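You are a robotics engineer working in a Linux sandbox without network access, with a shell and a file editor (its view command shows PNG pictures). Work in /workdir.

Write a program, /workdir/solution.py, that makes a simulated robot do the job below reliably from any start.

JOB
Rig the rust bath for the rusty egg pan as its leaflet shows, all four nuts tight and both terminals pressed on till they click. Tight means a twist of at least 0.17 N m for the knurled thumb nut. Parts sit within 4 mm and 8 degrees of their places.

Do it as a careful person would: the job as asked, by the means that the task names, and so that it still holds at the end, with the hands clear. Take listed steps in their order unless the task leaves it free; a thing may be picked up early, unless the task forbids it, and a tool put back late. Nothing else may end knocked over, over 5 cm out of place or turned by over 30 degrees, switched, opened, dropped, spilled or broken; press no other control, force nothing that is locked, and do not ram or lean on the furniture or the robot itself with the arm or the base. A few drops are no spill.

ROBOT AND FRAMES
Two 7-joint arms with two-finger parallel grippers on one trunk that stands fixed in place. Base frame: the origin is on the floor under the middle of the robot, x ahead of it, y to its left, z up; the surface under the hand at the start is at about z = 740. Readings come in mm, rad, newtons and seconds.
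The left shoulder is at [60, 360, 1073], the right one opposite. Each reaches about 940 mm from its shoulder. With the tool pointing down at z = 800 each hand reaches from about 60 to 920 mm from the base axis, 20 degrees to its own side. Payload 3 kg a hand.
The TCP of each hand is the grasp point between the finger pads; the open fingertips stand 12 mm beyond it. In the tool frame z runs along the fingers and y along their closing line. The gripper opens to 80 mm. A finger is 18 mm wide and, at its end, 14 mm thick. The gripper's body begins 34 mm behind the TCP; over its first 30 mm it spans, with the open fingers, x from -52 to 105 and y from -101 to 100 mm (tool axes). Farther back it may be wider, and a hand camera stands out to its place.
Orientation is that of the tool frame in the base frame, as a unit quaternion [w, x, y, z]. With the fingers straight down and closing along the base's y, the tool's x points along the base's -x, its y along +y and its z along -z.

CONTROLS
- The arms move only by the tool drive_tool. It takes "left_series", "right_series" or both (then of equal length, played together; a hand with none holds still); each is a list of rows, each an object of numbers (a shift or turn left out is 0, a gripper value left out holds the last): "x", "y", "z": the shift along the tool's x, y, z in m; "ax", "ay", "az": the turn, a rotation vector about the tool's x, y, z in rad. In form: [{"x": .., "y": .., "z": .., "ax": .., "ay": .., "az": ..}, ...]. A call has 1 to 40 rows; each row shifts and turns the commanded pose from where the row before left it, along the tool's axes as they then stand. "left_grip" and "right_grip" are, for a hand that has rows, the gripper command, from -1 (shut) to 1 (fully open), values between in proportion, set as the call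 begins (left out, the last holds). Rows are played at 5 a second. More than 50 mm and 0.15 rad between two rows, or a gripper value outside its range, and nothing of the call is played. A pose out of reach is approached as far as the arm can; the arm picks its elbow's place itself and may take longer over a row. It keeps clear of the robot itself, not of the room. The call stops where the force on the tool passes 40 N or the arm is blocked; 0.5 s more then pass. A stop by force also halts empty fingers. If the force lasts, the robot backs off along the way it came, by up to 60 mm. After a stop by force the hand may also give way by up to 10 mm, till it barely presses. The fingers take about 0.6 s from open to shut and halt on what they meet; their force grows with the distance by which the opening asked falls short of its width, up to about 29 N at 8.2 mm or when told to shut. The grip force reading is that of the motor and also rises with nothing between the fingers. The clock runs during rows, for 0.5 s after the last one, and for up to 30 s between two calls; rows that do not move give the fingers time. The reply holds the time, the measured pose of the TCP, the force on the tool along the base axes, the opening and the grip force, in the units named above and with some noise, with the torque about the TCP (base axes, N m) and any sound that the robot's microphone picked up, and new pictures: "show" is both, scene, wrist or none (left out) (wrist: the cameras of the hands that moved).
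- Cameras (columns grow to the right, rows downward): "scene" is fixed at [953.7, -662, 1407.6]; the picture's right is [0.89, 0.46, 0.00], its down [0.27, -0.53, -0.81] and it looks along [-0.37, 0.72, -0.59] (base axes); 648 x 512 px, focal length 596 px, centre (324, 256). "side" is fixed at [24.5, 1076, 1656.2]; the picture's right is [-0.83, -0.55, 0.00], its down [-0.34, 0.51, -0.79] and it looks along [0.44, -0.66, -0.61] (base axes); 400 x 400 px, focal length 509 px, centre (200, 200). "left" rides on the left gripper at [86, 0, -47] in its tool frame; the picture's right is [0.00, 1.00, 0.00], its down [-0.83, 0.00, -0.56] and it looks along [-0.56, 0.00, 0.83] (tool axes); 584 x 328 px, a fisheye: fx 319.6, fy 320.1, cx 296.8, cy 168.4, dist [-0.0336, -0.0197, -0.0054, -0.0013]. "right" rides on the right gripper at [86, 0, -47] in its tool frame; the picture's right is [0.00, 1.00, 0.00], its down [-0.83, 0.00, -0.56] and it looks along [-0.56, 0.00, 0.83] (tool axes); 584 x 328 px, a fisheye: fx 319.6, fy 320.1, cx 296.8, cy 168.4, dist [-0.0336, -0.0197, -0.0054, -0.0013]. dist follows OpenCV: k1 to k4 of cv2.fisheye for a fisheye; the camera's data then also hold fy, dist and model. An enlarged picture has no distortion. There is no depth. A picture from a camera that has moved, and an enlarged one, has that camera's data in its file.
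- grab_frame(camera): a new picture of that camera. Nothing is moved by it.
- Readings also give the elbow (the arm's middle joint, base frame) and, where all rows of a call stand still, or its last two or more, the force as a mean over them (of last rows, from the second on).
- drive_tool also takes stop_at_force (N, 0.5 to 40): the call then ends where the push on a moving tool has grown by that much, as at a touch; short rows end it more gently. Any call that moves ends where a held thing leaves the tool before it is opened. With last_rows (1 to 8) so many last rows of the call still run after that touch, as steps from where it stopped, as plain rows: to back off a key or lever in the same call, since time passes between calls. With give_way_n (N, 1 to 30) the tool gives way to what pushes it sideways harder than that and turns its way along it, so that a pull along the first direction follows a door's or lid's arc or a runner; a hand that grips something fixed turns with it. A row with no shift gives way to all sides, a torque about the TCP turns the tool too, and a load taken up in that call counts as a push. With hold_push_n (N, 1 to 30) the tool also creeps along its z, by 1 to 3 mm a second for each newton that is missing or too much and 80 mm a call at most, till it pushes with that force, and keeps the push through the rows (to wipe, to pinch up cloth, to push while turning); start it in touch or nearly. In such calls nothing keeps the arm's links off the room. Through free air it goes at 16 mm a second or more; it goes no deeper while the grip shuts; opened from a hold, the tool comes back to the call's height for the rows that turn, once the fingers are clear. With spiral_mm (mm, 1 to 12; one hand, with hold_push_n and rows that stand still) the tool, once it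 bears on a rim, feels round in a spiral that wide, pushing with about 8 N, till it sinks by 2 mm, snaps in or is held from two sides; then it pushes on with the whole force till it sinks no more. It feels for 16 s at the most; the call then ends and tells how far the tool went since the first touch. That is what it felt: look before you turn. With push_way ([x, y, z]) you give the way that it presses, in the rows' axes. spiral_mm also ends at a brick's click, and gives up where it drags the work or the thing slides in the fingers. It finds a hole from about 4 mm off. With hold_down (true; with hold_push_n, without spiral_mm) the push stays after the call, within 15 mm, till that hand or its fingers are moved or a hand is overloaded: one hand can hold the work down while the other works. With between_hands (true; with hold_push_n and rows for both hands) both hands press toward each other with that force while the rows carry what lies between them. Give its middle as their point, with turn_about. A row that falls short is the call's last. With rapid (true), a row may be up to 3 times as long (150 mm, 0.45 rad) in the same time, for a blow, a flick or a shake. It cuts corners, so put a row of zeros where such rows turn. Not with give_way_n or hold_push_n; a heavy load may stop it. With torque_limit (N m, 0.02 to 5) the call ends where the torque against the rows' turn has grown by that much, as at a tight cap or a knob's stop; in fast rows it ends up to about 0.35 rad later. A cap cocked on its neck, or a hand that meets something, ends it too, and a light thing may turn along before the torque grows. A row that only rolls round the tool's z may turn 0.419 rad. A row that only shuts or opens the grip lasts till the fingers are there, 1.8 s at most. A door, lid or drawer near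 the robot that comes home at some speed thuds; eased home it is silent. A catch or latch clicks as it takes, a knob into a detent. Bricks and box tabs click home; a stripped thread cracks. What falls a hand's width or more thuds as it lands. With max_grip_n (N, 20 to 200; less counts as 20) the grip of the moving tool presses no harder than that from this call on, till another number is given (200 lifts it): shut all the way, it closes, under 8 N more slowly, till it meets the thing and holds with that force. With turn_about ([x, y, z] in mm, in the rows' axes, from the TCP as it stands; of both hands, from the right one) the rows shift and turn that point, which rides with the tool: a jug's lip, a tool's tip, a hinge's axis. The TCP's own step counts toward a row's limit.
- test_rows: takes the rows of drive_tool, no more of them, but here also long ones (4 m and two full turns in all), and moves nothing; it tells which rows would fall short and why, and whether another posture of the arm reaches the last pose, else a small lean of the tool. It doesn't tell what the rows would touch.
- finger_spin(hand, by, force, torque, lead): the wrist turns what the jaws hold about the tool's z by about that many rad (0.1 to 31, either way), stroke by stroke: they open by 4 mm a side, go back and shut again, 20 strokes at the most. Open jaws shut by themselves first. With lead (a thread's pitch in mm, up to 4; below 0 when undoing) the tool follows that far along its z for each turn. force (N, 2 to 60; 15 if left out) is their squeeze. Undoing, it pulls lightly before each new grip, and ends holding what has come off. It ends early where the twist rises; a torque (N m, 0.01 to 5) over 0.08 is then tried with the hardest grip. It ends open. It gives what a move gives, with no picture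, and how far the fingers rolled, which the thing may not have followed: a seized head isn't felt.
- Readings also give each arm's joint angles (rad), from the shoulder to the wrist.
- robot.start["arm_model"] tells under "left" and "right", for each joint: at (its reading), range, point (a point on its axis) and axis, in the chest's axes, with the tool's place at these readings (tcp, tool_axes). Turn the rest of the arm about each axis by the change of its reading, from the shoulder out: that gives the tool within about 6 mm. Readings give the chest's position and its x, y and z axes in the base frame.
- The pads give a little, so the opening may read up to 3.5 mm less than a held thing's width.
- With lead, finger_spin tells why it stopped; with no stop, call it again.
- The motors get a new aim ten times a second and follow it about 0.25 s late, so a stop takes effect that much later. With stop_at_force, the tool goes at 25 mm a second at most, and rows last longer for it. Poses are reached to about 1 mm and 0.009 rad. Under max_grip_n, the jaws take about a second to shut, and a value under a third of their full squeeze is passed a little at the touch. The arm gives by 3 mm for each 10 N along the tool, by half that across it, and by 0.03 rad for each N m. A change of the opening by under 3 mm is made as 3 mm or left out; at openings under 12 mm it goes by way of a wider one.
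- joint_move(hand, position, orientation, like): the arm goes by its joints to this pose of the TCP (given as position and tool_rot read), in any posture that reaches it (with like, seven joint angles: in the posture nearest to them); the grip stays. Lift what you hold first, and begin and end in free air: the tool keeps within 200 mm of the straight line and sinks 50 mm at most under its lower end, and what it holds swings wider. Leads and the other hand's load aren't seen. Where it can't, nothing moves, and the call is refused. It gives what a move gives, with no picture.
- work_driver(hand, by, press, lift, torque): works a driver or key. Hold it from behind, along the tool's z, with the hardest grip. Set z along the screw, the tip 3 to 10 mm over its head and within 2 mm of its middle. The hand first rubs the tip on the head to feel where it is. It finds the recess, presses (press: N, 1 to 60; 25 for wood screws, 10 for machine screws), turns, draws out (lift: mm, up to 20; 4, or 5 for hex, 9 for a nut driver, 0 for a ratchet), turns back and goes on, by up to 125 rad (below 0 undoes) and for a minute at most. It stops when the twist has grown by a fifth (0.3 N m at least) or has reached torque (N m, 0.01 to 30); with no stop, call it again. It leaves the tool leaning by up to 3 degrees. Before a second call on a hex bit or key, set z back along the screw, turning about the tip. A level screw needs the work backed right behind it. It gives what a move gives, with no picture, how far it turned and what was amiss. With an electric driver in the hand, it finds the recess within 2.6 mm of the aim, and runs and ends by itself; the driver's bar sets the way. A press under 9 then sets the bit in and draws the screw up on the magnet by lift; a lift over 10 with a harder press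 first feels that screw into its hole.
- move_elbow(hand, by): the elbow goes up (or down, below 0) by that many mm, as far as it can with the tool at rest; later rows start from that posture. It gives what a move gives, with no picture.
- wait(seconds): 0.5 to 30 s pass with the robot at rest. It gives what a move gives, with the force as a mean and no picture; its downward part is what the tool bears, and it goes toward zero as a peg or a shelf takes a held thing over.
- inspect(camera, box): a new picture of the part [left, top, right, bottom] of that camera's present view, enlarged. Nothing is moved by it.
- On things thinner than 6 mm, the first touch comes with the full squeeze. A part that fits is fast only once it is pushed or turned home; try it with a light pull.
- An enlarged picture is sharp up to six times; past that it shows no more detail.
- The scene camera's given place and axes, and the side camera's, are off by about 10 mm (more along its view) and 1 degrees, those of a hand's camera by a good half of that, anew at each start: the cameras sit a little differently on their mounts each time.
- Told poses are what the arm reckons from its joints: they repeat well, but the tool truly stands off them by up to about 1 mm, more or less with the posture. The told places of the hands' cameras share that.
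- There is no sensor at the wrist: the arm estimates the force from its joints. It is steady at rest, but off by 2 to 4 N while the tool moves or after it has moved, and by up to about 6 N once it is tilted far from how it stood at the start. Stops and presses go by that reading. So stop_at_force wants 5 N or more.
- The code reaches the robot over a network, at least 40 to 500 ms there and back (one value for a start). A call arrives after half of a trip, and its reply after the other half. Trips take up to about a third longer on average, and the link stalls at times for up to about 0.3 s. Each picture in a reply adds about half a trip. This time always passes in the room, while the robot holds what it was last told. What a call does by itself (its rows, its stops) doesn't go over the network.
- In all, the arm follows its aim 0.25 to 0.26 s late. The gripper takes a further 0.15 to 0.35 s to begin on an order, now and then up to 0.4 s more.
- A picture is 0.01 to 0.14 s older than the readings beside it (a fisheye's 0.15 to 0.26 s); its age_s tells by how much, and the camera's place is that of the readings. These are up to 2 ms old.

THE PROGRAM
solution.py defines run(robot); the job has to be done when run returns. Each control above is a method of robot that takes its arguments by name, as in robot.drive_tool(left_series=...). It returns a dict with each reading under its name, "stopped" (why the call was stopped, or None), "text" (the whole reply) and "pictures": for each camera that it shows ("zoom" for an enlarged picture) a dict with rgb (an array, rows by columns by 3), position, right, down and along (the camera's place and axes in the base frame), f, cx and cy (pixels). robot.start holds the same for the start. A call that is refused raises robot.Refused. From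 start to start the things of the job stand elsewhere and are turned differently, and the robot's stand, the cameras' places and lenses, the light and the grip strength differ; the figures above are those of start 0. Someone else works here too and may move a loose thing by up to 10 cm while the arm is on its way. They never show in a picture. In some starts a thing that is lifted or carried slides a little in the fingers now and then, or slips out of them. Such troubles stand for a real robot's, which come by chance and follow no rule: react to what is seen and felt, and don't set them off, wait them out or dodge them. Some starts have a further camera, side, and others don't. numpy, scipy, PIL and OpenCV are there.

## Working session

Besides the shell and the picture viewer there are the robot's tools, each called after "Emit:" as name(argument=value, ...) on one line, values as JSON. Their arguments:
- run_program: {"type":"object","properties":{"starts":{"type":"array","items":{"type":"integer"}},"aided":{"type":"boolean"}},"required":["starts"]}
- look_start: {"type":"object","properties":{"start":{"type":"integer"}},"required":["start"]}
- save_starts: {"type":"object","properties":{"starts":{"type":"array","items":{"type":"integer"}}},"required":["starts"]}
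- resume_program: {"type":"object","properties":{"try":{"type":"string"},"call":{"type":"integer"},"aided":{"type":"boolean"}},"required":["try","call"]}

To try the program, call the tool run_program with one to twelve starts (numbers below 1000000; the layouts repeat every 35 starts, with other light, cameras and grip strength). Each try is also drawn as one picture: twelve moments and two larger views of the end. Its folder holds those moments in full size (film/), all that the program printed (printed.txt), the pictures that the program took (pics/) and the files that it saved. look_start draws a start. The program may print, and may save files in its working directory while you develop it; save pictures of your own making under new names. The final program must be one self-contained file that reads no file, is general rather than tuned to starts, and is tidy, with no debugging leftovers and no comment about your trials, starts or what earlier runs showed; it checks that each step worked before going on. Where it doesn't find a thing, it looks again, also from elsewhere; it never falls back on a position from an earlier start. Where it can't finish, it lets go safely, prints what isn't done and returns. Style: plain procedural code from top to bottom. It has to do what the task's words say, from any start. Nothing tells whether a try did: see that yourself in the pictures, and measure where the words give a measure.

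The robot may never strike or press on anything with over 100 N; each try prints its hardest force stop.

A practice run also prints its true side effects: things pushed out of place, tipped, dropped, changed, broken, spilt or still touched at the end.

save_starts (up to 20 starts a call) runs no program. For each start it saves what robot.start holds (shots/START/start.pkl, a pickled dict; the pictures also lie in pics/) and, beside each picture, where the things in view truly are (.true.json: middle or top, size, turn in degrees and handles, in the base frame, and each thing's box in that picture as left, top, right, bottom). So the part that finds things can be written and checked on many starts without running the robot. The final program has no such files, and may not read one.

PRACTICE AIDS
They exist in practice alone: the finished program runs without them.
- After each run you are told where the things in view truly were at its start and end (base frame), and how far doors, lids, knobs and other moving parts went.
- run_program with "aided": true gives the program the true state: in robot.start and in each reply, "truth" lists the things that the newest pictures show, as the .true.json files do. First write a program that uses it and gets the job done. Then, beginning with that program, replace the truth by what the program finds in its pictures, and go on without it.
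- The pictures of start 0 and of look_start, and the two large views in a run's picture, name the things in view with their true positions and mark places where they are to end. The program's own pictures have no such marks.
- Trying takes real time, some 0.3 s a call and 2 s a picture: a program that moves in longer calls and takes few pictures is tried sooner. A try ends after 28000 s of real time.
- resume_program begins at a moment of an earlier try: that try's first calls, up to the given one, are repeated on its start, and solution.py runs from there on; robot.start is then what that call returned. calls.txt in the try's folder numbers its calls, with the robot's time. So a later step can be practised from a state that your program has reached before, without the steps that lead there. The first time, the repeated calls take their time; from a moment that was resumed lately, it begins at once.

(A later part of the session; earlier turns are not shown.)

```bash
cd /workdir && cat src/20_vision* src/25_world*
```

```text
# ---------------------------------------------------------------- cameras

def make_view(picture, hand=None):
    """A picture with its camera. A hand's picture is put into the tank's frame by that hand's calibration."""
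    told = frame(picture['position'])
    told[:3, :3] = Rotation.from_matrix(np.column_stack([picture['right'], picture['down'], picture['along']])).as_matrix()
    view = {key: picture[key] for key in ('rgb', 'f', 'cx', 'cy', 'fy', 'dist') if key in picture}
    view['smooth'] = cv2.GaussianBlur(np.sqrt(picture['rgb'].astype(np.float32) / 255 + 0.01), (0, 0), 1.0)
    view.update(told=told, pose=told, blockers=[])
    if hand:
        view.update(told_tool=told_pose(hand), tint=TINT.get(hand))
        told[:3, 3] = apply(view['told_tool'], TOLD_CAMERA[:3, 3])
        view['pose'] = inv(BASE[hand]) @ camera_pose(view, MOUNT[hand])
        view['blockers'] = [solid for either in BASE for solid in hand_shape(either, either != hand)['solids']]
    return view


def camera_pose(view, mount):
    return view['told_tool'] @ mount @ inv(view['told_tool']) @ view['told']


def project(view, points):
    local = (np.asarray(points, float) - view['pose'][:3, 3]) @ view['pose'][:3, :3]
    if 'dist' in view:
        radius = np.hypot(local[..., 0], local[..., 1]) + 1e-9
        angle = np.arctan2(radius, local[..., 2])
        scale = np.where(angle < 1.2, angle * np.polyval([*view['dist'][::-1], 1], angle ** 2), 1e3) / radius
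    else:
        scale = 1 / np.maximum(local[..., 2], 1e-3)
    return np.stack([view['cx'] - 0.5 + view['f'] * scale * local[..., 0],
                     view['cy'] - 0.5 + view.get('fy', view['f']) * scale * local[..., 1]], -1)


def rays(view, pixels):
    flat = (np.asarray(pixels, float) + 0.5 - [view['cx'], view['cy']]) / view['f']
    return unit(np.concatenate([flat, np.ones_like(flat[..., :1])], -1) @ view['pose'][:3, :3].T)


def on_level(view, pixels, z):
    way, eye = rays(view, pixels), view['pose'][:3, 3]
    return eye + way * ((z - eye[2]) / way[..., 2])[..., None]


def in_picture(view, pixels, margin=0.0):
    size = np.array(view['rgb'].shape[1::-1])
    return ((pixels >= margin) & (pixels <= size - 1 - margin)).all(-1)


def sample(image, pixels):
    grid = np.asarray(pixels, np.float32)
    return cv2.remap(image, grid[..., 0], grid[..., 1], cv2.INTER_LINEAR, borderMode=cv2.BORDER_REPLICATE)


def blueness(view):
    colour = view['smooth']
    return 3 * (colour[..., 2] - colour[..., 0]) / colour.sum(2)


def darkness(view):
    return -0.3 * np.log(view['smooth'].mean(2))


# ---------------------------------------------------------------- fitting shapes to pictures

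def visible_edges(view, shape, pose):
    """The shape's edge points in view, in its own frame; only its outline where the view has a cue."""
    eye = apply(inv(pose), view['pose'][:3, 3])
    edges = shape['edges']
    facing = np.einsum('nk,nfk->nf', eye - edges[:, 0], edges[:, 2:]) > 0
    found = [edges[facing.sum(1) == 1 if 'cue' in view else facing.any(1)]]
    for at, half, is_round in shape['solids']:
        local = apply(inv(at), eye)
        if is_round and len(edges) and norm(local[:2]) > 1.05 * half[0]:
            for sign in SIGNS:
                angle = math.atan2(local[1], local[0]) + sign * math.acos(half[0] / norm(local[:2]))
                out = at[:3, :3] @ [math.cos(angle), math.sin(angle), 0]
                middle, length = at[:3, 3] + half[0] * out, half[2] * at[:3, 2]
                found.append(straight_edge(middle - length, middle + length, out, out))
    edges = np.concatenate(found)
    edges = edges[~hidden(edges[:, 0] + 0.1 * (edges[:, 2] + edges[:, 3]), eye, shape['solids'], -0.05)]
    places = apply(pose, edges[:, 0])
    return edges[in_picture(view, project(view, places), 4) & ~hidden(places, view['pose'][:3, 3], view['blockers'], 0.5)]


def search_edges(view, edges, pose, reach):
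    """For each edge point the sharpest change of colour within `reach` mm across it."""
    places = apply(pose, edges[:, 0])
    pixels = project(view, places)
    along = unit(project(view, apply(pose, edges[:, 0] + 0.1 * edges[:, 1])) - pixels)
    outward = project(view, apply(pose, edges[:, 0] + 0.1 * (edges[:, 2] + edges[:, 3]))) - pixels
    across = along[:, ::-1] * [1, -1]
    across[(across * outward).sum(1) < 0] *= -1
    scale = view['f'] / norm(places - view['pose'][:3, 3], axis=1)
    stride = np.maximum(1.0, scale / 6)
    span = np.maximum(reach * scale / stride, 2.0)[:, None]
    steps = np.arange(-int(span.max()) - 3, int(span.max()) + 4)
    grid = pixels[:, None] + steps[None, :, None] * (across * stride[:, None])[:, None]
    profile = sum(sample(view.get('cue', view['smooth']), grid + k * along[:, None]) for k in (-2, 0, 2)) / 3
    change = (profile[:, 2:] - profile[:, :-2]) / 2
    strength = np.maximum(-change, 0) if 'cue' in view else norm(change, axis=2)
    before, here, after, steps = strength[:, :-2], strength[:, 1:-1], strength[:, 2:], steps[2:-2]
    score = here * (here >= after) * (here > before) * (1 - 0.6 * (steps / span) ** 2) * (np.abs(steps) <= span + 0.5)
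    best = np.arange(len(edges)), score.argmax(1)
    bend = np.minimum(before[best] - 2 * here[best] + after[best], -1e-9)
    offset = (steps[best[1]] + np.clip(0.5 * (before[best] - after[best]) / bend, -0.5, 0.5)) * stride
    return pixels + offset[:, None] * across, across, scale, np.clip((score[best] - 0.004) / 0.015, 0, 1)


def fit_edges(scene, spread, reaches):
    """Adjusts the parameters of scene(x) -> [(view, shape, pose)] till the shapes' edges lie on the pictures' edges.

    `spread` tells how far each parameter is expected to be from zero, `reaches` the search width in mm, round by
    round. Gives the parameters and the share of the edges in view that was found.
    """
    spread = np.array(spread, float)
    basis = np.diag(spread)[spread > 0]
    x = np.zeros(len(basis))
    for reach in reaches:
        entries = scene(x @ basis)
        models = [visible_edges(*entry) for entry in entries]
        if sum(len(edges) for edges in models) < 12:
            return x @ basis, 0.0
        found = [search_edges(view, edges, pose, reach) for (view, _, pose), edges in zip(entries, models) if len(edges)]
        spots, across, scale, weight = (np.concatenate(column) for column in zip(*found))

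        def misses(y):
            pixels = [project(view, apply(pose, edges[:, 0])) for (view, _, pose), edges in zip(scene(y @ basis), models)]
            return ((np.concatenate(pixels) - spots) * across).sum(1) / scale

        miss = misses(x)
        slope = np.column_stack([(misses(x + 0.01 * nudge) - miss) * 100 for nudge in np.eye(len(x))])
        step = np.zeros(len(x))
        for softness in (0.6, 0.4, 0.25, 0.15, 0.15):
            noise = max(softness * reach, 0.12)
            trust = weight / (1 + ((miss + slope @ step) / noise) ** 2) ** 2 / (3 * noise) ** 2
            step = -np.linalg.solve(slope.T @ (slope * trust[:, None]) + np.eye(len(x)), slope.T @ (trust * miss) + x)
        x = x + step
    close = np.abs(miss + slope @ step) < np.maximum(0.4, 0.8 / scale)
    return x @ basis, float((np.minimum(2 * weight, 1) * close).mean())


def fit_pose(views, shape, guess, spread, reaches, pivot=None):
    """The shape's pose and the quality of the fit. `spread` holds three shifts and three turns along the pivot's axes."""
    pivot = guess if pivot is None else pivot
    rest = inv(pivot) @ guess
    x, quality = fit_edges(lambda x: [(view, shape, pivot @ frame(x[:3], x[3:]) @ rest) for view in views], spread, reaches)
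    return pivot @ frame(x[:3], x[3:]) @ rest, quality


def outline_contrast(view, shape, poses, gap):
    """For each pose of a convex shape: how much of its outline has the view's cue inside but not outside."""
    edges, turns, places = shape['edges'][::len(shape['edges']) // 90 + 1], poses[:, :3, :3], poses[:, None, :3, 3]
    points = np.einsum('pij,nj->pni', turns, edges[:, 0]) + places
    normals = np.einsum('pij,nfj->pnfi', turns, edges[:, 2:])
    outline = (np.einsum('pni,pnfi->pnf', view['pose'][:3, 3] - points, normals) > 0).sum(2) == 1
    inner, outer = (project(view, points + sign * gap * normals.sum(2)) for sign in (-1, 1))
    contrast = np.clip((sample(view['cue'], inner) - sample(view['cue'], outer)) / 0.15, -1, 1)
    seen = outline & in_picture(view, outer)
    return (contrast * seen).sum(1) / (0.8 * seen.sum(1) + 0.2 * outline.sum(1) + 1)
# ---------------------------------------------------------------- what stands on the table

TABLE = -12.0
TABLE_EDGE = -140
MAP_CORNER = np.array([-500, -800])
BOARD = block((-115, 240), (-415, 415), (TABLE, 0))
RACKS = joined(
    block((15, 55), (-374.5, -160), (0, 30)),
    block((123, 157), (-275, -175), (0, 50)),
    *[mere_bulk(block((133, 222), (s * 68, s * 85), (0, 28))) for s in SIGNS],
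    *[mere_bulk(block((-102, 148), around(6, 275 + s * 40), (0, 14))) for s in SIGNS])
CLUTTER = joined(
    block((-108, 184), (-790, -445), (TABLE, 18)),
    rod(40, (TABLE, 73), 240, -449),
    block((212, 490), (-790, -490), (TABLE, 130)),
    block((300, 490), (-490, -367), (TABLE, 20)),
    block((251, 490), (-342, -47), (TABLE, 27)),
    block((320, 490), (-330, -40), (TABLE, 55)),
    block((-110, 490), (437, 790), (TABLE, 40)),
    block((235, 490), (445, 790), (TABLE, 90)),
    block((266, 490), (-15, 420), (TABLE, 15)),
    *[block((280 + 20 * k, 490), (-10, 420), (TABLE, 40 + 40 * k)) for k in range(8)])
POST_TOP = shift(140, -335, 72)
ROOMY_SPOTS = [(-50, -230, 0), (-50, -300, 0), (35, -267.5, 30), (35, -322.5, 30), (-50, -365, 0)]


def lay_out_kit():
    """Lists the parts in the leaflet's order.

    A part waits at `pose`, belongs at `seat`, which `base` carries, and comes clear of it `entry` mm higher up;
    the last `proud` mm are screwed or pressed.
    It is seated in the grip `hold`, `width` wide. If it lies so that this grip is not to be had, it is taken
    at one of its `pinches` (height, axis, width) and set upright at its `stand`, where it may `sway` about x
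    and y. `turns` counts its like sides.
    """
    def add(name, shape, seat, pose=None, **facts):
        PARTS[name] = dict(shape=shape, seat=seat, pose=pose, hand=None, done=False, base=None, small=pose is None,
                           taker='right', stand=POST_TOP if pose is None else pose, sway=(0.002, 0.002), turns=1, pinches=[], proud=0)
        PARTS[name].update(facts)

    for name, shape in (('tank', joined(TANK, mere_bulk(TANK_FITTINGS))), ('racks', RACKS), ('clutter', mere_bulk(CLUTTER))):
        add(name, shape, np.eye(4), np.eye(4), done=True)
    add('post', POST, POST_TOP, POST_TOP, done=True)
    add('pan', PAN, shift(z=17), shift(140, -225, 3), colour='rust', entry=58, sway=(0.03, 0.03), hold=downward((0, 0, 164)), width=16.6,
        pinches=[(135, 'y', 16.6, 20, 0), (135, 'x', 8, 20, 0)])
    for k, (x, seat) in enumerate(((148, -33), (203, 33)), 1):
        add(f'screen {k}', SCREEN, shift(seat, 0, 14), shift(x), colour='grey', entry=114, sway=(0.002, 0.03), taker='left', turns=2,
            hold=downward((0, 45, 118), -90), width=3)
    for k, (x, y) in enumerate(CORNERS, 1):
        add(f'anode {k}', ANODE, shift(x, y, 14), shift(35, -130 - 55 * k), colour='grey', entry=114, sway=(0.03, 0.03), turns=4,
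            hold=downward((0, 0, 126)), width=14, pinches=[(105, 'x', 14, 20, 2), (105, 'y', 14, 20, 2)])
    add('bridge', BRIDGE, shift(z=RIM), shift(127, 275, 14), colour='rust', entry=76, taker='left',
        hold=downward((0, -45, 16), -90), width=32)
    add('thermometer', THERMOMETER, shift(0, -59.5, 64), colour='grey', entry=74, base='bridge', turns=36, stand=POST_TOP @ shift(z=-68),
        hold=downward((0, 0, 83)), width=24,
        pinches=[(74.5, 'y', 24, 4, 0), (74.5, 'z', 13, 7, 7), (15, 'y', 3.6, 8, 0), (42, 'y', 3.6, 18, 0)])
    link = dict(colour='rust', entry=21, taker='left', turns=2, hold=downward((0, 24, 7.5), -90, 15), width=16)
    for k, (x, y) in enumerate(((-80, 90), (-32, -90)), 1):
        add(f'short link {k}', SHORT_LINK, shift(0, y, 146) @ spin('z', 90), shift(x, 275, 14), **link)
    add('long link', LONG_LINK, shift(58, 0, 149), shift(16, 275, 14), **link)
    add('terminal link', TERMINAL_LINK, shift(-58, 0, 149), shift(64, 275, 14), **link)
    for k, (x, y) in enumerate(CORNERS, 1):
        add(f'nut {k}', NUT, shift(x, y, 152.5), colour='brass', entry=15, proud=5.5, base=f'anode {k}', turns=36,
            hold=downward((0, 0, 15.5)), width=25.5, pinches=[(9.5, 'y', 25.6, 3, 0), (7.5, 'z', 15, 3.5, 3.5)])
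    add('black cap', BLACK_CAP, shift(z=174), colour='black', entry=21, proud=5, base='pan', turns=2,
        hold=downward((0, 0, 18), 90), width=16.4,
        pinches=[(12, 'x', 16.4, 7, 9), (12, 'y', 26.2, 7, 5), (11.3, 'z', 22.6, 9, 5)])
    add('red cap', RED_CAP, shift(-58, 0, 154.5), colour='red', entry=19, proud=5, base='terminal link', turns=36,
        hold=downward((0, 0, 18)), width=19, pinches=[(11, 'y', 19, 6, 0), (11, 'z', 22, 3.5, 3.5)])


def pose_of(name):
    part = PARTS[name]
    return tool(part['hand']) @ part['grip'] if part['hand'] else part['pose']


def on_tank(pose):
    return PARTS['tank']['pose'] @ pose


def solids_of(names):
    return [solid for name in names if pose_of(name) is not None for solid in moved(PARTS[name]['shape'], pose_of(name))['solids']]


def among(view, *left_out):
    """The view with all that may hide the named parts."""
    return dict(view, blockers=view['blockers'] + solids_of(name for name in PARTS if name not in left_out))


def height_map(*left_out):
    """How high things stand, mm by mm, without the named parts and those in the hands."""
    lying = solids_of(name for name, part in PARTS.items() if name not in left_out and not part['hand'])
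    heights = np.full((1600, 1000), TABLE, np.float32)
    heights[:, :TABLE_EDGE - 5 - MAP_CORNER[0]] = -100
    for points in sorted((skin([solid], solid[1].max() / 3) for solid in BOARD['solids'] + lying), key=lambda points: points[:, 2].max()):
        cv2.fillConvexPoly(heights, cv2.convexHull(np.rint(points[:, :2] - MAP_CORNER).astype(np.int32)), float(points[:, 2].max()))
    return heights


def swollen(heights, margin):
    return cv2.dilate(heights, cv2.getStructuringElement(cv2.MORPH_ELLIPSE, (2 * margin + 1,) * 2))


def over(points, heights):
    """How high each point is over the map."""
    cells = np.clip(np.rint(points[..., :2] - MAP_CORNER).astype(int), 0, np.array(heights.shape[::-1]) - 1)
    return points[..., 2] - heights[cells[..., 1], cells[..., 0]]
```

```bash
cd /workdir && cat src/30_motion* src/40_calibrate*
```

```text
# ---------------------------------------------------------------- moving and looking

def call(control, **arguments):
    reply = getattr(LINK['robot'], control)(**arguments)
    NOW.update({key: value for key, value in reply.items() if key != 'pictures'})
    SOUNDS.append(str(reply.get('heard')))
    return reply


def told_pose(hand):
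    w, x, y, z = NOW[hand + '_tool_rot']
    return frame(NOW[hand + '_position'], Rotation.from_quat([x, y, z, w]).as_rotvec())


def tool(hand):
    return inv(BASE[hand]) @ told_pose(hand)


def aimed(hand):
    return inv(BASE[hand]) @ AIM[hand]


def width(hand):
    return NOW[hand + '_gripper_width']


def hand_shape(hand, whole=True):
    fingers = both_fingers(FINGER, width(hand))
    return moved(joined(fingers, PALM) if whole else fingers, tool(hand))


def poses_between(hand, start, goal, step):
    """The poses on the straight way, a row apart; the wrist turns the way round that stays within its range."""
    (lean0, yaw0), (lean1, yaw1) = lean_and_yaw(hand, start), lean_and_yaw(hand, goal)
    angle = norm(lean1 - lean0) + math.radians(abs(yaw1 - yaw0))
    count = max(1, math.ceil(max(norm(goal[:3, 3] - start[:3, 3]) / step, angle / min(0.14, step / 100))))
    return [frame((1 - t) * start[:3, 3] + t * goal[:3, 3], (1 - t) * lean0 + t * lean1) @ downward(yaw=(1 - t) * yaw0 + t * yaw1)
            for t in np.arange(1, count + 1) / count]


def rows_for(start, poses):
    steps = [inv(a) @ b for a, b in zip([start] + poses, poses)]
    return [dict(zip(('x', 'y', 'z', 'ax', 'ay', 'az'), map(float, [*step[:3, 3] / 1000, *turn_of(step)]))) for step in steps]


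def path_through(hand, goals, step):
    """The base-frame poses of the rows that lead through the goals, with a row of rest at each."""
    poses = [AIM[hand]]
    for goal in goals:
        poses += poses_between(hand, poses[-1], BASE[hand] @ goal, step)
        poses.append(poses[-1])
    return poses[1:]


def move(hand, *goals, step=45.0, opening=None, **options):
    """Drives through the goals. Gives True where nothing stopped the hand."""
    if opening is not None:
        options[hand + '_grip'] = float(np.clip(opening / 40 - 1, -1, 1))
    poses = path_through(hand, goals, step)
    for first in range(0, len(poses), 40):
        batch = poses[first:first + 40]
        reply = call('drive_tool', **{hand + '_series': rows_for(AIM[hand], batch)}, **options)
        AIM[hand] = told_pose(hand)
        miss = inv(batch[-1]) @ AIM[hand]
        for name, part in PARTS.items():
            if part['hand'] == hand and 'left the tool' in (reply['stopped'] or ''):
                part['hand'] = None
                raise Trouble(f'the {name} slipped out of the fingers')
        if reply['stopped'] or norm(miss[:3, 3]) > 12:
            return False
        # The motors' aims are coarse: a small miss says little about the commanded pose.
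        AIM[hand] = AIM[hand] @ inv(frame(np.clip(0.75 * miss[:3, 3], -0.55, 0.55), np.clip(0.75 * turn_of(miss), -0.005, 0.005)))
    return True


def must_move(hand, *goals, **options):
    if not move(hand, *goals, **options):
        raise Trouble(f'the {hand} hand was stopped on its way')


def set_opening(hand, opening):
    call('drive_tool', **{hand + '_series': [{'z': 0.0}], hand + '_grip': float(np.clip(opening / 40 - 1, -1, 1))})


def reachable(hand, *goals):
    poses = [AIM[hand]]
    for goal in goals:
        poses += poses_between(hand, poses[-1], BASE[hand] @ goal, 150)[2::3] + [BASE[hand] @ goal]
    try:
        return 'every row is in reach' in call('test_rows', **{hand + '_series': rows_for(poses[0], poses[1:])})['text']
    except LINK['robot'].Refused:
        return False


def at_height(pose, z):
    return shift(z=z - pose[2, 3]) @ pose


def wrist_is_clear(hand, goal):
    """Whether the wrist, as it is bent now, stays off everything when the hand is shifted to the goal."""
    model, pose = LINK['robot'].start['arm_model'][hand], np.eye(4)
    for point, axis, at, angle in list(zip(model['point'], model['axis'], model['at'], NOW[hand + '_joint angles']))[:5]:
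        pose = pose @ frame(point, np.multiply(axis, angle - at)) @ inv(frame(point))
    wrist = inv(BASE[hand]) @ frame(NOW['chest position']) @ pose @ frame(model['point'][5], swing((0, 0, 1), model['axis'][5]))
    return over(apply(wrist, skin(WRIST['solids'], 15)) + (goal - tool(hand))[:3, 3], swollen(height_map(), 3)).min() > 0


def route(hand, start, goal):
    """The way to the goal: up till the hand and its load clear everything on the way, across and down."""
    load = [solid for part in PARTS.values() if part['hand'] == hand for solid in moved(part['shape'], part['grip'])['solids']]
    points = skin(both_fingers(FINGER, 80)['solids'] + PALM['solids'] + load, 12)
    heights = np.maximum(swollen(height_map(), 18), 85) + 18
    level = max(pose[2, 3] - over(apply(pose, points), heights).min() for pose in [start] + poses_between(hand, start, goal, 20))
    return [at_height(pose, level) for pose in (start, goal) if pose[2, 3] < level - 1] + [goal]


def travel(hand, goal, opening=None, above=0.0):
    """Goes to a pose `above` mm over the goal, slowly and ready to stop where the hand comes down near something."""
    end = shift(z=above) @ goal
    points = apply(end, skin(both_fingers(FINGER, opening or width(hand))['solids'] + PALM['solids'], 10))
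    wary = 6 - over(points, swollen(height_map(), 9)).min()
    way = route(hand, aimed(hand), shift(z=max(wary, 0)) @ end)
    descent = [way.pop()] if goal[2, 3] < 130 and len(way) > 1 and norm((way[-1] - way[-2])[:2]) < 1e-6 else []
    arrived = move(hand, *way, opening=opening)
    if arrived and not wrist_is_clear(hand, goal):
        call('move_elbow', hand=hand, by=300)
    if not (arrived and wrist_is_clear(hand, goal) and move(hand, *descent)):
        AWKWARD[hand].append(goal)
        raise Trouble(f'the {hand} arm does not get to where it is wanted')
    if wary > 0:
        must_move(hand, end, step=6, stop_at_force=12)


def approach(hand, goal, opening=None):
    """Goes as near to a viewpoint as the arm can."""
    move(hand, *route(hand, aimed(hand), goal), opening=opening)


def park(hand):
    goal = inv(BASE[hand]) @ downward((400, SIDE[hand] * 580, 1100))
    if norm(aimed(hand)[:3, 3] - goal[:3, 3]) > 20:
        travel(hand, goal)


def viewpoint(point, distance, yaw, pitch):
    """The tool pose that has the point in the middle of the hand camera's picture."""
    return downward(point, yaw, pitch) @ inv(frame(apply(TOLD_CAMERA, (0, 0, distance))))


def look(hand, point=None, size=0.0):
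    """An enlarged picture of that hand's camera: `size` mm round the point, or else the widest square."""
    half, middle = 164, np.array([297, 164])
    if point is not None:
        camera = dict(LINK['lens'][hand], pose=tool(hand) @ MOUNT[hand] @ TOLD_CAMERA)
        half = int(np.clip(camera['f'] * math.atan2(size / 2, norm(point - camera['pose'][:3, 3])), 40, 164))
        middle = np.clip(project(camera, point), half, [584 - half, 328 - half]).astype(int)
    box = [int(v) for v in (*(middle - half), *(middle + half))]
    return make_view(call('inspect', camera=hand, box=box)['pictures']['zoom'], hand)
# ---------------------------------------------------------------- finding the tank and calibrating the hands on it

def likeliest_tank(views, poses, gap):
    scores = sum(outline_contrast(dict(view, cue=blueness(view)), TANK_BODY, np.array(poses), gap) for view in views)
    return [poses[i] for i in np.argsort(-scores)]


def tank_candidates(pictures):
    """Places in the base frame where the pictures show something like the blue tank, the likeliest first."""
    grid = [shift(x, y, 752) for x in range(250, 800, 12) for y in range(-350, 450, 12)]
    found = []
    for pose in likeliest_tank([make_view(picture) for picture in pictures.values()], grid, 10)[:400]:
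        if all(norm(pose[:3, 3] - other[:3, 3]) > 70 for other in found):
            found.append(pose)
    return found[:3]


def finger_mount(views):
    """The camera's mount as far as the open finger pads tell it."""
    offsets = np.array([shift(*xyz) for xyz in itertools.product(np.arange(-16, 16, 1.5), repeat=3)])
    scores = sum(outline_contrast(dict(view, cue=darkness(view), pose=view['told']), both_fingers(PAD, 80),
                                  view['told_tool'] @ offsets, 1.0) for view in views)
    return inv(offsets[scores.argmax()])


def nearby_tank(views, base, mount):
    grid = [base @ shift(x, y) @ spin('z', turn) for x in range(-48, 49, 6) for y in range(-48, 49, 6) for turn in range(-21, 22, 3)]
    return likeliest_tank([dict(view, pose=camera_pose(view, mount)) for view in views], grid, 4)[0]


def fit_tank(views, base, mount, rough):
    """Fits the tank's frame and the camera's mount together to the tank and the finger pads in the views."""
    pads = both_fingers(PAD, 80)
    darks = [dict(view, cue=darkness(view), blockers=[]) for view in views]
    views = [dict(view, blockers=moved(both_fingers(FINGER, 80), view['told_tool'])['solids']) for view in views]
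    views = [dict(view, cue=blueness(view)) for view in views] if rough else views

    def unpack(x):
        return base @ frame(x[:3], (0, 0, x[3])), mount @ frame(x[4:7], x[7:])

    def scene(x):
        tank, camera = unpack(x)
        return ([(dict(view, pose=camera_pose(view, camera)), TANK_RIM if rough else TANK, tank) for view in views]
                + [(dict(view, pose=camera_pose(view, camera)), pads, view['told_tool']) for view in darks] * 3)

    x, quality = fit_edges(scene, [10, 10, 3, 0.05, 3, 3, 3, 0.012, 0.012, 0.012], (10, 7, 5, 3, 2) if rough else (2, 1.5, 1, 1))
    return (*unpack(x), quality)


def board_tint(hand, views):
    points = np.array([[x, y, 0.0] for x in range(-110, 240, 8) for y in range(-250, 250, 8)])
    colours = []
    for view in views:
        view = dict(view, pose=inv(BASE[hand]) @ camera_pose(view, MOUNT[hand]))
        pixels = project(view, points)
        seen = in_picture(view, pixels) & ~hidden(points, view['pose'][:3, 3], solids_of(PARTS), 15)
        colours.append(sample(view['smooth'], pixels[None])[0, seen])
    return 2 * np.log(np.median(np.concatenate(colours), axis=0))


def calibrate(hand):
    """Looks at the tank from four sides. Gives True where it was found; sets that hand's frame, mount and tint."""
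    views = []
    for yaw, pitch in ((0, -30), (-50, 0), (40, -5), (120, -5)):
        approach(hand, viewpoint((0, 0, 103), 265, -SIDE[hand] * yaw, pitch), opening=80)
        views.append(look(hand))
        if len(views) == 1:
            BASE[hand] = nearby_tank(views, BASE[hand], np.eye(4))
    mount = finger_mount(views)
    base, mount, _ = fit_tank(views, nearby_tank(views, BASE[hand], mount), mount, True)
    base, mount, quality = fit_tank(views, base, mount, False)
    if quality > 0.55:
        BASE[hand], MOUNT[hand] = base, mount
        TINT[hand] = board_tint(hand, views)
    return quality > 0.55


def find_tank(robot):
    LINK.update(robot=robot, lens={hand: make_view(robot.start['pictures'][hand]) for hand in OTHER})
    NOW.update({key: value for key, value in robot.start.items() if key != 'pictures'})
    AIM.update({hand: told_pose(hand) for hand in OTHER})
    pictures = robot.start['pictures']
    for _ in range(2):
        for candidate in tank_candidates(pictures):
            BASE.update(left=candidate, right=candidate)
            MOUNT.update(left=np.eye(4), right=np.eye(4))
            park('right')
            found = calibrate('left')
            park('left')
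            BASE['right'] = BASE['left']
            if found and calibrate('right'):
                return
        pictures = {camera: call('grab_frame', camera=camera)['pictures'][camera] for camera in pictures}
    raise Trouble('the tank was not found')


def follow_tank(hand):
    """Looks whether the tank has been pushed. What is seated on it goes along."""
    old, views = PARTS['tank']['pose'], []
    for yaw, pitch in ((30, -20), (100, -10)):
        approach(hand, old @ viewpoint((0, 0, 80), 400, -SIDE[hand] * yaw, pitch))
        views.append(among(look(hand), 'tank'))
    grid = [old @ shift(x, y) @ spin('z', turn) for x in range(-96, 97, 8) for y in range(-96, 97, 8) for turn in range(-16, 17, 4)]
    fits = []
    for guess in [old] + likeliest_tank(views, grid, 5)[:3]:
        guess, _ = fit_pose([dict(view, cue=blueness(view)) for view in views], joined(TANK_BODY, TANK_FOOT), guess,
                            (5, 5, 0, 0, 0, 0.04), (10, 7, 5, 3, 2))
        fits.append(fit_pose(views, TANK, guess, (2, 2, 0, 0, 0, 0.02), (4, 3, 2, 1.5, 1, 1)))
    new, quality = max(fits, key=lambda fit: fit[1])
    if quality > 0.45 and apart(TANK, old, new) > 1.5:
        for name, part in PARTS.items():
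            if part['done'] and name not in ('racks', 'clutter', 'post'):
                part['pose'] = new @ inv(old) @ part['pose']
```

```bash
cd /workdir && cat src/45_finding* src/50_planning*
```

```text
# ---------------------------------------------------------------- finding parts in pictures

def ramp(values, low, high):
    return np.clip((values - low) / (high - low), 0, 1)


def colour_of(view, colour):
    """How much each pixel has that colour, judged against the colour of the board."""
    red, green, blue = np.moveaxis(2 * np.log(view['smooth']) - view['tint'], 2, 0)
    glare = ramp(view['smooth'][..., :2].min(2), 0.88, 0.93) * ramp(green - red, 0.12, 0.18)
    grey = ramp(blue - red, 0.2, 0.4)
    if colour == 'brass':
        return np.maximum(ramp(green - blue, 0.2, 0.5) * ramp(red - green, 0.5, 0.3), glare)
    if colour == 'red':
        return ramp(red - green, 0.3, 0.55) * ramp(2 * green - red - blue, -0.35, -0.6)
    if colour == 'rust':
        return ramp(red - green, 0.2, 0.35)
    if colour == 'yellow':
        return ramp(green - blue, 0.25, 0.5) * ramp(green, -2.4, -1.9)
    if colour == 'dark':
        return ramp(green, -0.9, -1.3)
    return grey * (ramp(green, -0.25, -0.5) if colour == 'black' else ramp(green, -2, -0.5))


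def loose_parts():
    return [name for name, part in PARTS.items() if part['small'] and not part['done'] and not part['hand']]


def open_ground(view, name):
    """Which pixels show the table or the board, but for this part and the small ones."""
    size = view['rgb'].shape[0]
    pixels = np.stack(np.meshgrid(*[np.arange(1.5, size, 4)] * 2), -1)
    points = on_level(view, pixels, -2).reshape(-1, 3)
    free = ~hidden(points, view['pose'][:3, 3], among(view, name, *loose_parts())['blockers'], 2) & (points[:, 0] > TABLE_EDGE)
    return cv2.resize(free.reshape(pixels.shape[:2]).astype(np.float32), (size, size))


def heart_of(name):
    """The middle of the part's thickest piece, in its own frame."""
    return max(PARTS[name]['shape']['solids'], key=lambda solid: solid[1].prod())[0][:3, 3]


def fit_part(name, views, guess, spread, reaches=(4, 3, 2, 1, 1), pivot=None):
    return fit_pose([among(view, name) for view in views], PARTS[name]['shape'], guess, spread, reaches, pivot)


def cue_for(view, name):
    """Where the view may show the part: by its colour, and in doubt before other things."""
    cue = colour_of(view, PARTS[name]['colour'])
    if PARTS[name]['colour'] == 'black':
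        cue = np.maximum(cue, 0.75 * colour_of(view, 'dark'))
    return np.minimum(cue, 0.6 + 0.4 * open_ground(view, name))


def overlap(name, views, cues, pose):
    """How well the part's silhouette and its colour cover each other in the views."""
    outlines = [skin([solid], solid[1].max() / 4) for solid in moved(PARTS[name]['shape'], pose)['solids']]
    shares = []
    for view, cue in zip(views, cues):
        mask = np.zeros(cue.shape, np.uint8)
        for points in outlines:
            cv2.fillConvexPoly(mask, cv2.convexHull(np.rint(project(view, points)).astype(np.int32)), 1)
        halo = int(12 * view['f'] / norm(pose[:3, 3] - view['pose'][:3, 3]))
        near = cv2.dilate(mask, np.ones((halo, halo), np.uint8)) - mask
        shares.append(cue[mask > 0].sum() / (mask.sum() + cue[near > 0].sum() + 1))
    return np.mean(shares)


def resting_poses(name, place, ground):
    """The part on each of its sides and turned every way, with its heart over the place."""
    sides = [spin('x', angle) for angle in np.linspace(0, 180, 9)] + [spin('y', 90)] * (PARTS[name]['turns'] < 4)
    groups = []
    for side, level in itertools.product(sides, {0, round(place[2] - over(place, ground))}):
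        side = side @ frame(-heart_of(name))
        lift = level - apply(side, skin(PARTS[name]['shape']['solids'], 4))[:, 2].min()
        groups += np.split(np.array([shift(*place[:2], lift) @ spin('z', yaw) @ side for yaw in range(0, 360, 3)]), 6)
    return np.array(groups)


def likely_poses(name, views, cues, place):
    """Distinct poses about the place in which the part rests on something and lies within its colour, the likeliest first."""
    random = np.random.default_rng(0)
    solids = [(at, np.maximum(half - 0.7, 0.3), is_round) for at, half, is_round in PARTS[name]['shape']['solids']]
    points = random.permutation(skin(solids, 4))[:130]
    ground = height_map(name, *loose_parts())

    def best_of(groups):
        placed = placed_at(groups.reshape(-1, 4, 4), points)
        gap = over(placed, ground)
        filled = np.mean([sample(cue, project(view, placed)).mean(1) for view, cue in zip(views, cues)], axis=0)
        scores = filled - 0.02 * np.clip(gap.min(1) - 2, 0, 10) - 0.5 * ramp(-gap, 0, 4).mean(1)
        return groups[np.arange(len(groups)), scores.reshape(len(groups), -1).argmax(1)]

    poses = best_of(resting_poses(name, place, ground))
    for size in np.geomspace(6, 0.5, 10):
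        steps = np.array([frame(step[:3], (0, 0, 0.05 * step[3])) for step in random.normal(size=(20, 4)) * np.linspace(0, size, 20)[:, None]])
        pivots = np.array([frame(apply(pose, heart_of(name))) for pose in poses])
        poses = best_of(pivots[:, None] @ steps @ (inv(pivots) @ poses)[:, None])
    distinct = []
    for pose in sorted(poses, key=lambda pose: -overlap(name, views, cues, pose) - 0.05 * lies_flat(pose)):
        if all(pose[:3, 2] @ other[:3, 2] < 0.95 for other in distinct):
            distinct.append(pose)
    return distinct


def lies_flat(pose):
    return not 0.07 < abs(pose[2, 2]) < 0.99


def dot_agreement(name, views, pose):
    """A cap has a brass dot on its top and none below: above zero where the views bear this pose out."""
    total, spots = 0.0, np.array(list(itertools.product(np.linspace(-2.5, 2.5, 15), repeat=2)))
    for view, (z, sign) in itertools.product(views if 'cap' in name else [], ((22.5, 1), (0, -1))):
        middle, eye = apply(pose, [[0, 0, z]]), view['pose'][:3, 3]
        if sign * unit(eye - middle[0]) @ pose[:3, 2] > 0.15 and not hidden(middle, eye, among(view, name)['blockers'])[0]:
            yellow = sample(colour_of(view, 'yellow'), project(view, middle + spots @ view['pose'][:3, :2].T)[None])[0]
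            total += sign * (np.sort(yellow)[-8:].mean() - 0.5)
    return total


def refined(name, views, pose):
    """The part's pose by its edges, and the quality of the fit. A part that seems to lie nearly flat does lie flat."""
    pivot = frame(apply(pose, heart_of(name)))
    pose, quality = fit_part(name, views, pose, (2, 2, 1.5, 0.08, 0.08, 0.08), (4, 3, 2, 1.5, 1, 1), pivot)
    if not lies_flat(pose):
        return pose, quality
    axis, pivot = pose[:3, 2], frame(apply(pose, heart_of(name)))
    flat = unit(axis * ([0, 0, 1] if abs(axis[2]) > 0.5 else [1, 1, 0]))
    return fit_part(name, views, pivot @ frame(turn=swing(axis, flat)) @ inv(pivot) @ pose, (1, 1, 1, 0, 0, 0.04), (1.5, 1), pivot)


def unrest(name, pose):
    """By how many mm, beyond doubt, the part would hover or be sunk into what it lies on."""
    points = apply(pose, skin([solid for solid in PARTS[name]['shape']['solids'] if solid[1].min() > 1.9], 3))
    gaps = over(points, height_map(name, *loose_parts()))
    return max(0, gaps.min() - 2, -np.median(gaps[points[:, 2] < points[:, 2].min() + 1]) - 2)


def upended(name, pose):
    return pose @ frame(heart_of(name)) @ spin('y', 180) @ frame(-heart_of(name))


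def search_pose(name, views, place):
    """The part's likeliest pose about the place, how well it covers its colour and how well its edges fit."""
    cues = [cue_for(view, name) for view in views]
    seeds = likely_poses(name, views, cues, place)
    seeds = [seed for seed in seeds if lies_flat(seed)][:7] + [seed for seed in seeds if not lies_flat(seed)][:5]

    def judged(seed):
        pose, quality = refined(name, views, seed)
        cover = overlap(name, views, cues, pose)
        return cover + 1.5 * quality + 0.3 * dot_agreement(name, views, pose) - 0.15 * min(unrest(name, pose), 3), pose, cover, quality

    fits = sorted(map(judged, seeds), key=lambda fit: -fit[0])
    fits += [judged(upended(name, fit[1])) for fit in fits[:2] if 'cap' in name or 'nut' in name]
    best = max(fits, key=lambda fit: fit[0])
    fits = [best] + [judged(frame(nudge) @ best[1]) for nudge in 2.5 * turned(np.eye(4), 5)[:, :3, 0]]
    return max(fits, key=lambda fit: fit[0])[1:]


def blobs(view, name):
    """The places on the open ground that have the part's colour."""
    scale = view['f'] / view['pose'][2, 3]
    cue = cv2.GaussianBlur(colour_of(view, PARTS[name]['colour']) * open_ground(view, name), (0, 0), 5 * scale)
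    found = []
    while cue.max() > 0.35 and len(found) < 8:
        pixel = cv2.minMaxLoc(cue)[3]
        cv2.circle(cue, pixel, int(22 * scale), 0, -1)
        found.append(on_level(view, pixel, 8))
    return found
# ---------------------------------------------------------------- choosing grips and places

GAPS = (9.0, 6.0)
LET_GO_GAP = 6.0
HANDY_TOP = np.array([-0.5, -0.87, 1])    # a part whose top points about this way is easily set upright
CLOSING = {'x': [spin('z', 90)], 'y': [np.eye(4)], 'z': [spin('x', 90), spin('x', -90)]}
RANDOM = np.random.default_rng(0)


def room_in(heights):
    """The height map widened by each of the margins that a hand wants."""
    return {margin: swollen(heights, margin) for margin in (2, 4, 5, 7, 8, 11)}


def wrist_frames(shoulder, poses):
    """For each tool pose: where the wrist's last bend lies while the elbow is high, with z along that joint."""
    along = poses[:, :3, 2]
    back = poses[:, :3, 3] - 207 * along
    axis = unit(np.cross(along, 0.65 * (shoulder - back) + [0, 0, 260]))
    frames, toward = poses.copy(), np.cross(axis, along)
    frames[:, :3] = np.stack([along, toward, axis, back + 88 * toward], axis=2)
    return frames


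def awkwardness(hand, poses, openings, room):
    """For each tool pose: how it strains the arm and how near the hand comes to things; infinite where it can't be."""
    shoulder = apply(inv(BASE[hand]), (60, SIDE[hand] * 360, 1073))
    wrists = wrist_frames(shoulder, poses)
    lean, roll = np.degrees(np.arccos(np.clip(-poses[:, 2, 2], -1, 1))), np.abs(poses[:, 2, 1])
    yaw = np.arctan2(-poses[:, 0, 1], poses[:, 1, 1]) + SIDE[hand] * math.radians(60)
    outward = (poses[:, :2, 2] * unit(poses[:, :2, 3] - shoulder[:2])).sum(1)
    costs = (lean / 45) ** 2 + 4 * roll - 0.3 * np.cos(yaw) + 2 * ramp(outward, 0.2, 0.7) + RANDOM.uniform(0.3, 0.4, len(poses))
    costs[(lean > 92) | (roll > 0.25) | (outward > 0.58) | (norm(wrists[:, :3, 3] - shoulder, axis=1) > 704)] = np.inf
    fingers = [solid for size in openings for solid in both_fingers(FINGER, size)['solids']]
    bodies = (poses, skin(fingers, 6), 0), (poses, skin(PALM['solids'], 13), 3), (wrists, skin(WRIST['solids'], 25), 3)
    for frames, points, extra in bodies if room else ():
        for some in np.array_split(np.flatnonzero(np.isfinite(costs)), len(poses) // 500 + 1):
            placed = placed_at(frames[some], points)
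            for margin, above, fine in ((2, 1, np.inf), (4, 1.8, 1.5), (8, 2.4, 0.6)):
                costs[some] += np.where(over(placed, room[margin + extra]).min(1) < above + extra, fine, 0)
    return costs


def first_reachable(hand, poses, costs, missed):
    """The index of the cheapest pose that the hand can get to, or None. Poses out of reach are noted in `missed`."""
    for index in np.argsort(costs)[:np.isfinite(costs).sum()]:
        pose = poses[index]
        if any(norm(turn_of(inv(other) @ pose)) < 0.3 and norm((other - pose)[:3, 3]) < 25 for other in missed + AWKWARD[hand]):
            continue
        park(OTHER[hand])
        if reachable(hand, *route(hand, aimed(hand), pose)):
            return index
        missed.append(pose)
    return None


def holds_of(name, tight):
    """The ways to pinch the part, each with its width and a cost for being off the middle of the part or the pads.

    For a tight place they are many more, scattered over the faces that can be pinched.
    """
    part = PARTS[name]
    body, found = skin(part['shape']['solids'], 3), []
    for height, axis, size, along, across in part['pinches']:
        choices = [(closing, 0, 0, angle, back, side) for closing, angle, back, side in
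                   itertools.product(CLOSING[axis], range(0, 360, 10), (0, 4, 7.5, 10), (0, -4, 4))]
        for k in range(2500 * tight):
            spot = np.clip(RANDOM.uniform(-1.4, 1.4, 4), -1, 1) * [across, along, 5, 5]
            choices.append((CLOSING[axis][k % len(CLOSING[axis])], *spot[:2], RANDOM.uniform(0, 360), 5 + spot[2], spot[3]))
        for closing, x, z, angle, back, side in choices:
            hold = shift(z=height) @ closing @ frame((x, 0, z), (0, math.radians(angle), 0)) @ shift(side, 0, -back)
            aside, between, ahead = np.abs(apply(inv(hold), body) + [0, 0, 200]).T
            if ahead.min() > 167 and not ((between > size / 2 + 0.6) & (aside < 10.5) & (ahead < 213)).any():
                found.append((hold, size, (back / 8) ** 2 + (side / 4) ** 2 + (x / (across + 1)) ** 2 + (z / (along + 1)) ** 2))
    return found


def places_for(name, tight):
    """Where the part may go next, from the seat to a mere roomy spot: its poses there and the holds that will do."""
    part = PARTS[name]
    yield turned(on_tank(part['seat']), part['turns']), [(part['hold'], part['width'], 0)], True
    holds, body = holds_of(name, tight), skin(part['shape']['solids'], 4)
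    if apart(part['shape'], part['pose'], part['stand']) > 40 or tilt_of(part['pose']) > 10:
        yield turned(part['stand'], 36 if part['small'] else part['turns']), holds, False
    heights = swollen(height_map(name), 6)
    lying = [spin(axis, 90 * sign) for axis in ('y' if part['turns'] > 4 else 'yx') for sign in SIGNS]
    rests = [(lying, spot) for spot in ROOMY_SPOTS]
    if 'nut' in name or 'cap' in name:
        rests = [([np.eye(4)], spot) for spot in ROOMY_SPOTS] + rests + [(lying, part['stand'][:3, 3])]
    for sides, spot in rests:
        sides = [side @ frame(-heart_of(name)) for side in sides]
        poses = np.concatenate([turned(frame(spot) @ shift(z=-apply(side, body)[:, 2].min()), 18, side) for side in sides])
        if norm(apply(part['pose'], heart_of(name)) - spot) > 40:
            yield poses[(over(placed_at(poses, body), heights).min(1) > -0.5) & (poses[:, :3, 2] @ HANDY_TOP > 0.3)], holds, False


def costs_of(hand, poses, holds, room, gap):
    """The tool poses for each hold on each of the part's poses, and their awkwardness."""
    tools = poses[None] @ np.array([hold for hold, _, _ in holds])[:, None]
    sizes, costs = np.array([size for _, size, _ in holds]), np.zeros(tools.shape[:2])
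    for size in set(sizes):
        costs[sizes == size] = awkwardness(hand, tools[sizes == size].reshape(-1, 4, 4), (size, size + gap), room).reshape(-1, len(poses))
    return tools, costs


def hands_for(name):
    return PARTS[name]['taker'], OTHER[PARTS[name]['taker']]


def plan(name, tight):
    """How the part is to be taken, if it can be: the hold, its width, the opening, where it goes and whether that is its seat."""
    part = PARTS[name]
    room = room_in(height_map(name))
    twins, gap = turned(part['pose'], part['turns']), GAPS[tight]
    known, missed = {}, {'left': [], 'right': []}
    for (targets, holds, is_seat), hand in ((place, hand) for place in places_for(name, tight) for hand in hands_for(name)):
        if (hand, is_seat) not in known:
            known[hand, is_seat] = costs_of(hand, twins, holds, room, gap)
        picks, pick_costs = known[hand, is_seat]
        usable = np.flatnonzero(np.isfinite(pick_costs.min(1)))
        if not len(usable) or not len(targets):
            continue
        puts, put_costs = costs_of(hand, targets, [holds[k] for k in usable], None if is_seat else room, LET_GO_GAP - 1)
        totals = pick_costs.min(1)[usable] + put_costs.min(1) + [holds[k][2] for k in usable]
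        for row in np.argsort(totals)[:np.isfinite(totals).sum()]:
            twin = first_reachable(hand, picks[usable[row]], pick_costs[usable[row]], missed[hand])
            target = None if twin is None else first_reachable(hand, puts[row], put_costs[row], missed[hand])
            if target is not None:
                part.update(pose=twins[twin], taker=hand)
                hold, size, _ = holds[usable[row]]
                return hold, size, size + gap, targets[target], is_seat
    return None


def plan_drag(name):
    """A tool pose with the shut fingertips on the part's top, and a shift that takes the part to where it can be pinched."""
    part = PARTS[name]
    hand, pose, room = part['taker'], part['pose'], room_in(height_map(name))
    heart, body = apply(pose, heart_of(name)), apply(pose, skin(part['shape']['solids'], 3))
    touches = list(itertools.product(range(0, 360, 10), (0, 10, -10, 20, -20, 30, -30, -45), (0, 5, -5), (0, 7, -7)))
    poses = np.array([shift(*heart[:2], body[:, 2].max()) @ spin('z', yaw) @ downward((x, y, 0), 0, pitch) @ shift(-8 * np.sign(pitch), 0, -12)
                      for yaw, pitch, x, y in touches])
    extras = np.array([abs(pitch) / 20 + abs(x) / 4 + abs(y) / 14 for _, pitch, x, y in touches])
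    costs = awkwardness(hand, poses, [2], room) + extras
    keep = np.argsort(costs)[:min(150, np.isfinite(costs).sum())]
    poses, extras = poses[keep], extras[keep]
    rolls = part['turns'] > 4 and tilt_of(pose) > 20
    ways = [sign * unit(pose[:3, 2] * [1, 1, 0]) for sign in SIGNS] if rolls else turned(np.eye(4), 12)[:, :3, 0]
    holds = [hold for hold in holds_of(name, False) if hold[2] in ((7.5 / 8) ** 2, (10 / 8) ** 2)]
    ground, options = height_map(name), []
    for way in (length * direction for direction in ways for length in (15, 28, 42, 60)):
        stages = np.linspace(0.25, 1, 4)[:, None] * way
        underfoot = over(heart + 1.2 * stages, ground) - over(heart, ground)
        if over(body + stages[:, None], room[2]).min() < -3 or underfoot.max() > 3:
            continue
        costs = np.max([awkwardness(hand, frame(share * way) @ poses, [2], room) for share in (0, 0.5, 1)], axis=0) + extras
        after = costs_of(hand, frame(way) @ turned(pose, part['turns']), holds, room, GAPS[0])[1].min() if np.isfinite(costs).any() else np.inf
        options += [(cost + after + norm(way) / 30, start, way) for cost, start in zip(costs, poses)]
    best = first_reachable(hand, [start for _, start, _ in options], np.array([cost for cost, _, _ in options]), [])
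    if best is None:
        raise Trouble(f'the {hand} hand cannot get at the {name}')
    return options[best][1:]
```

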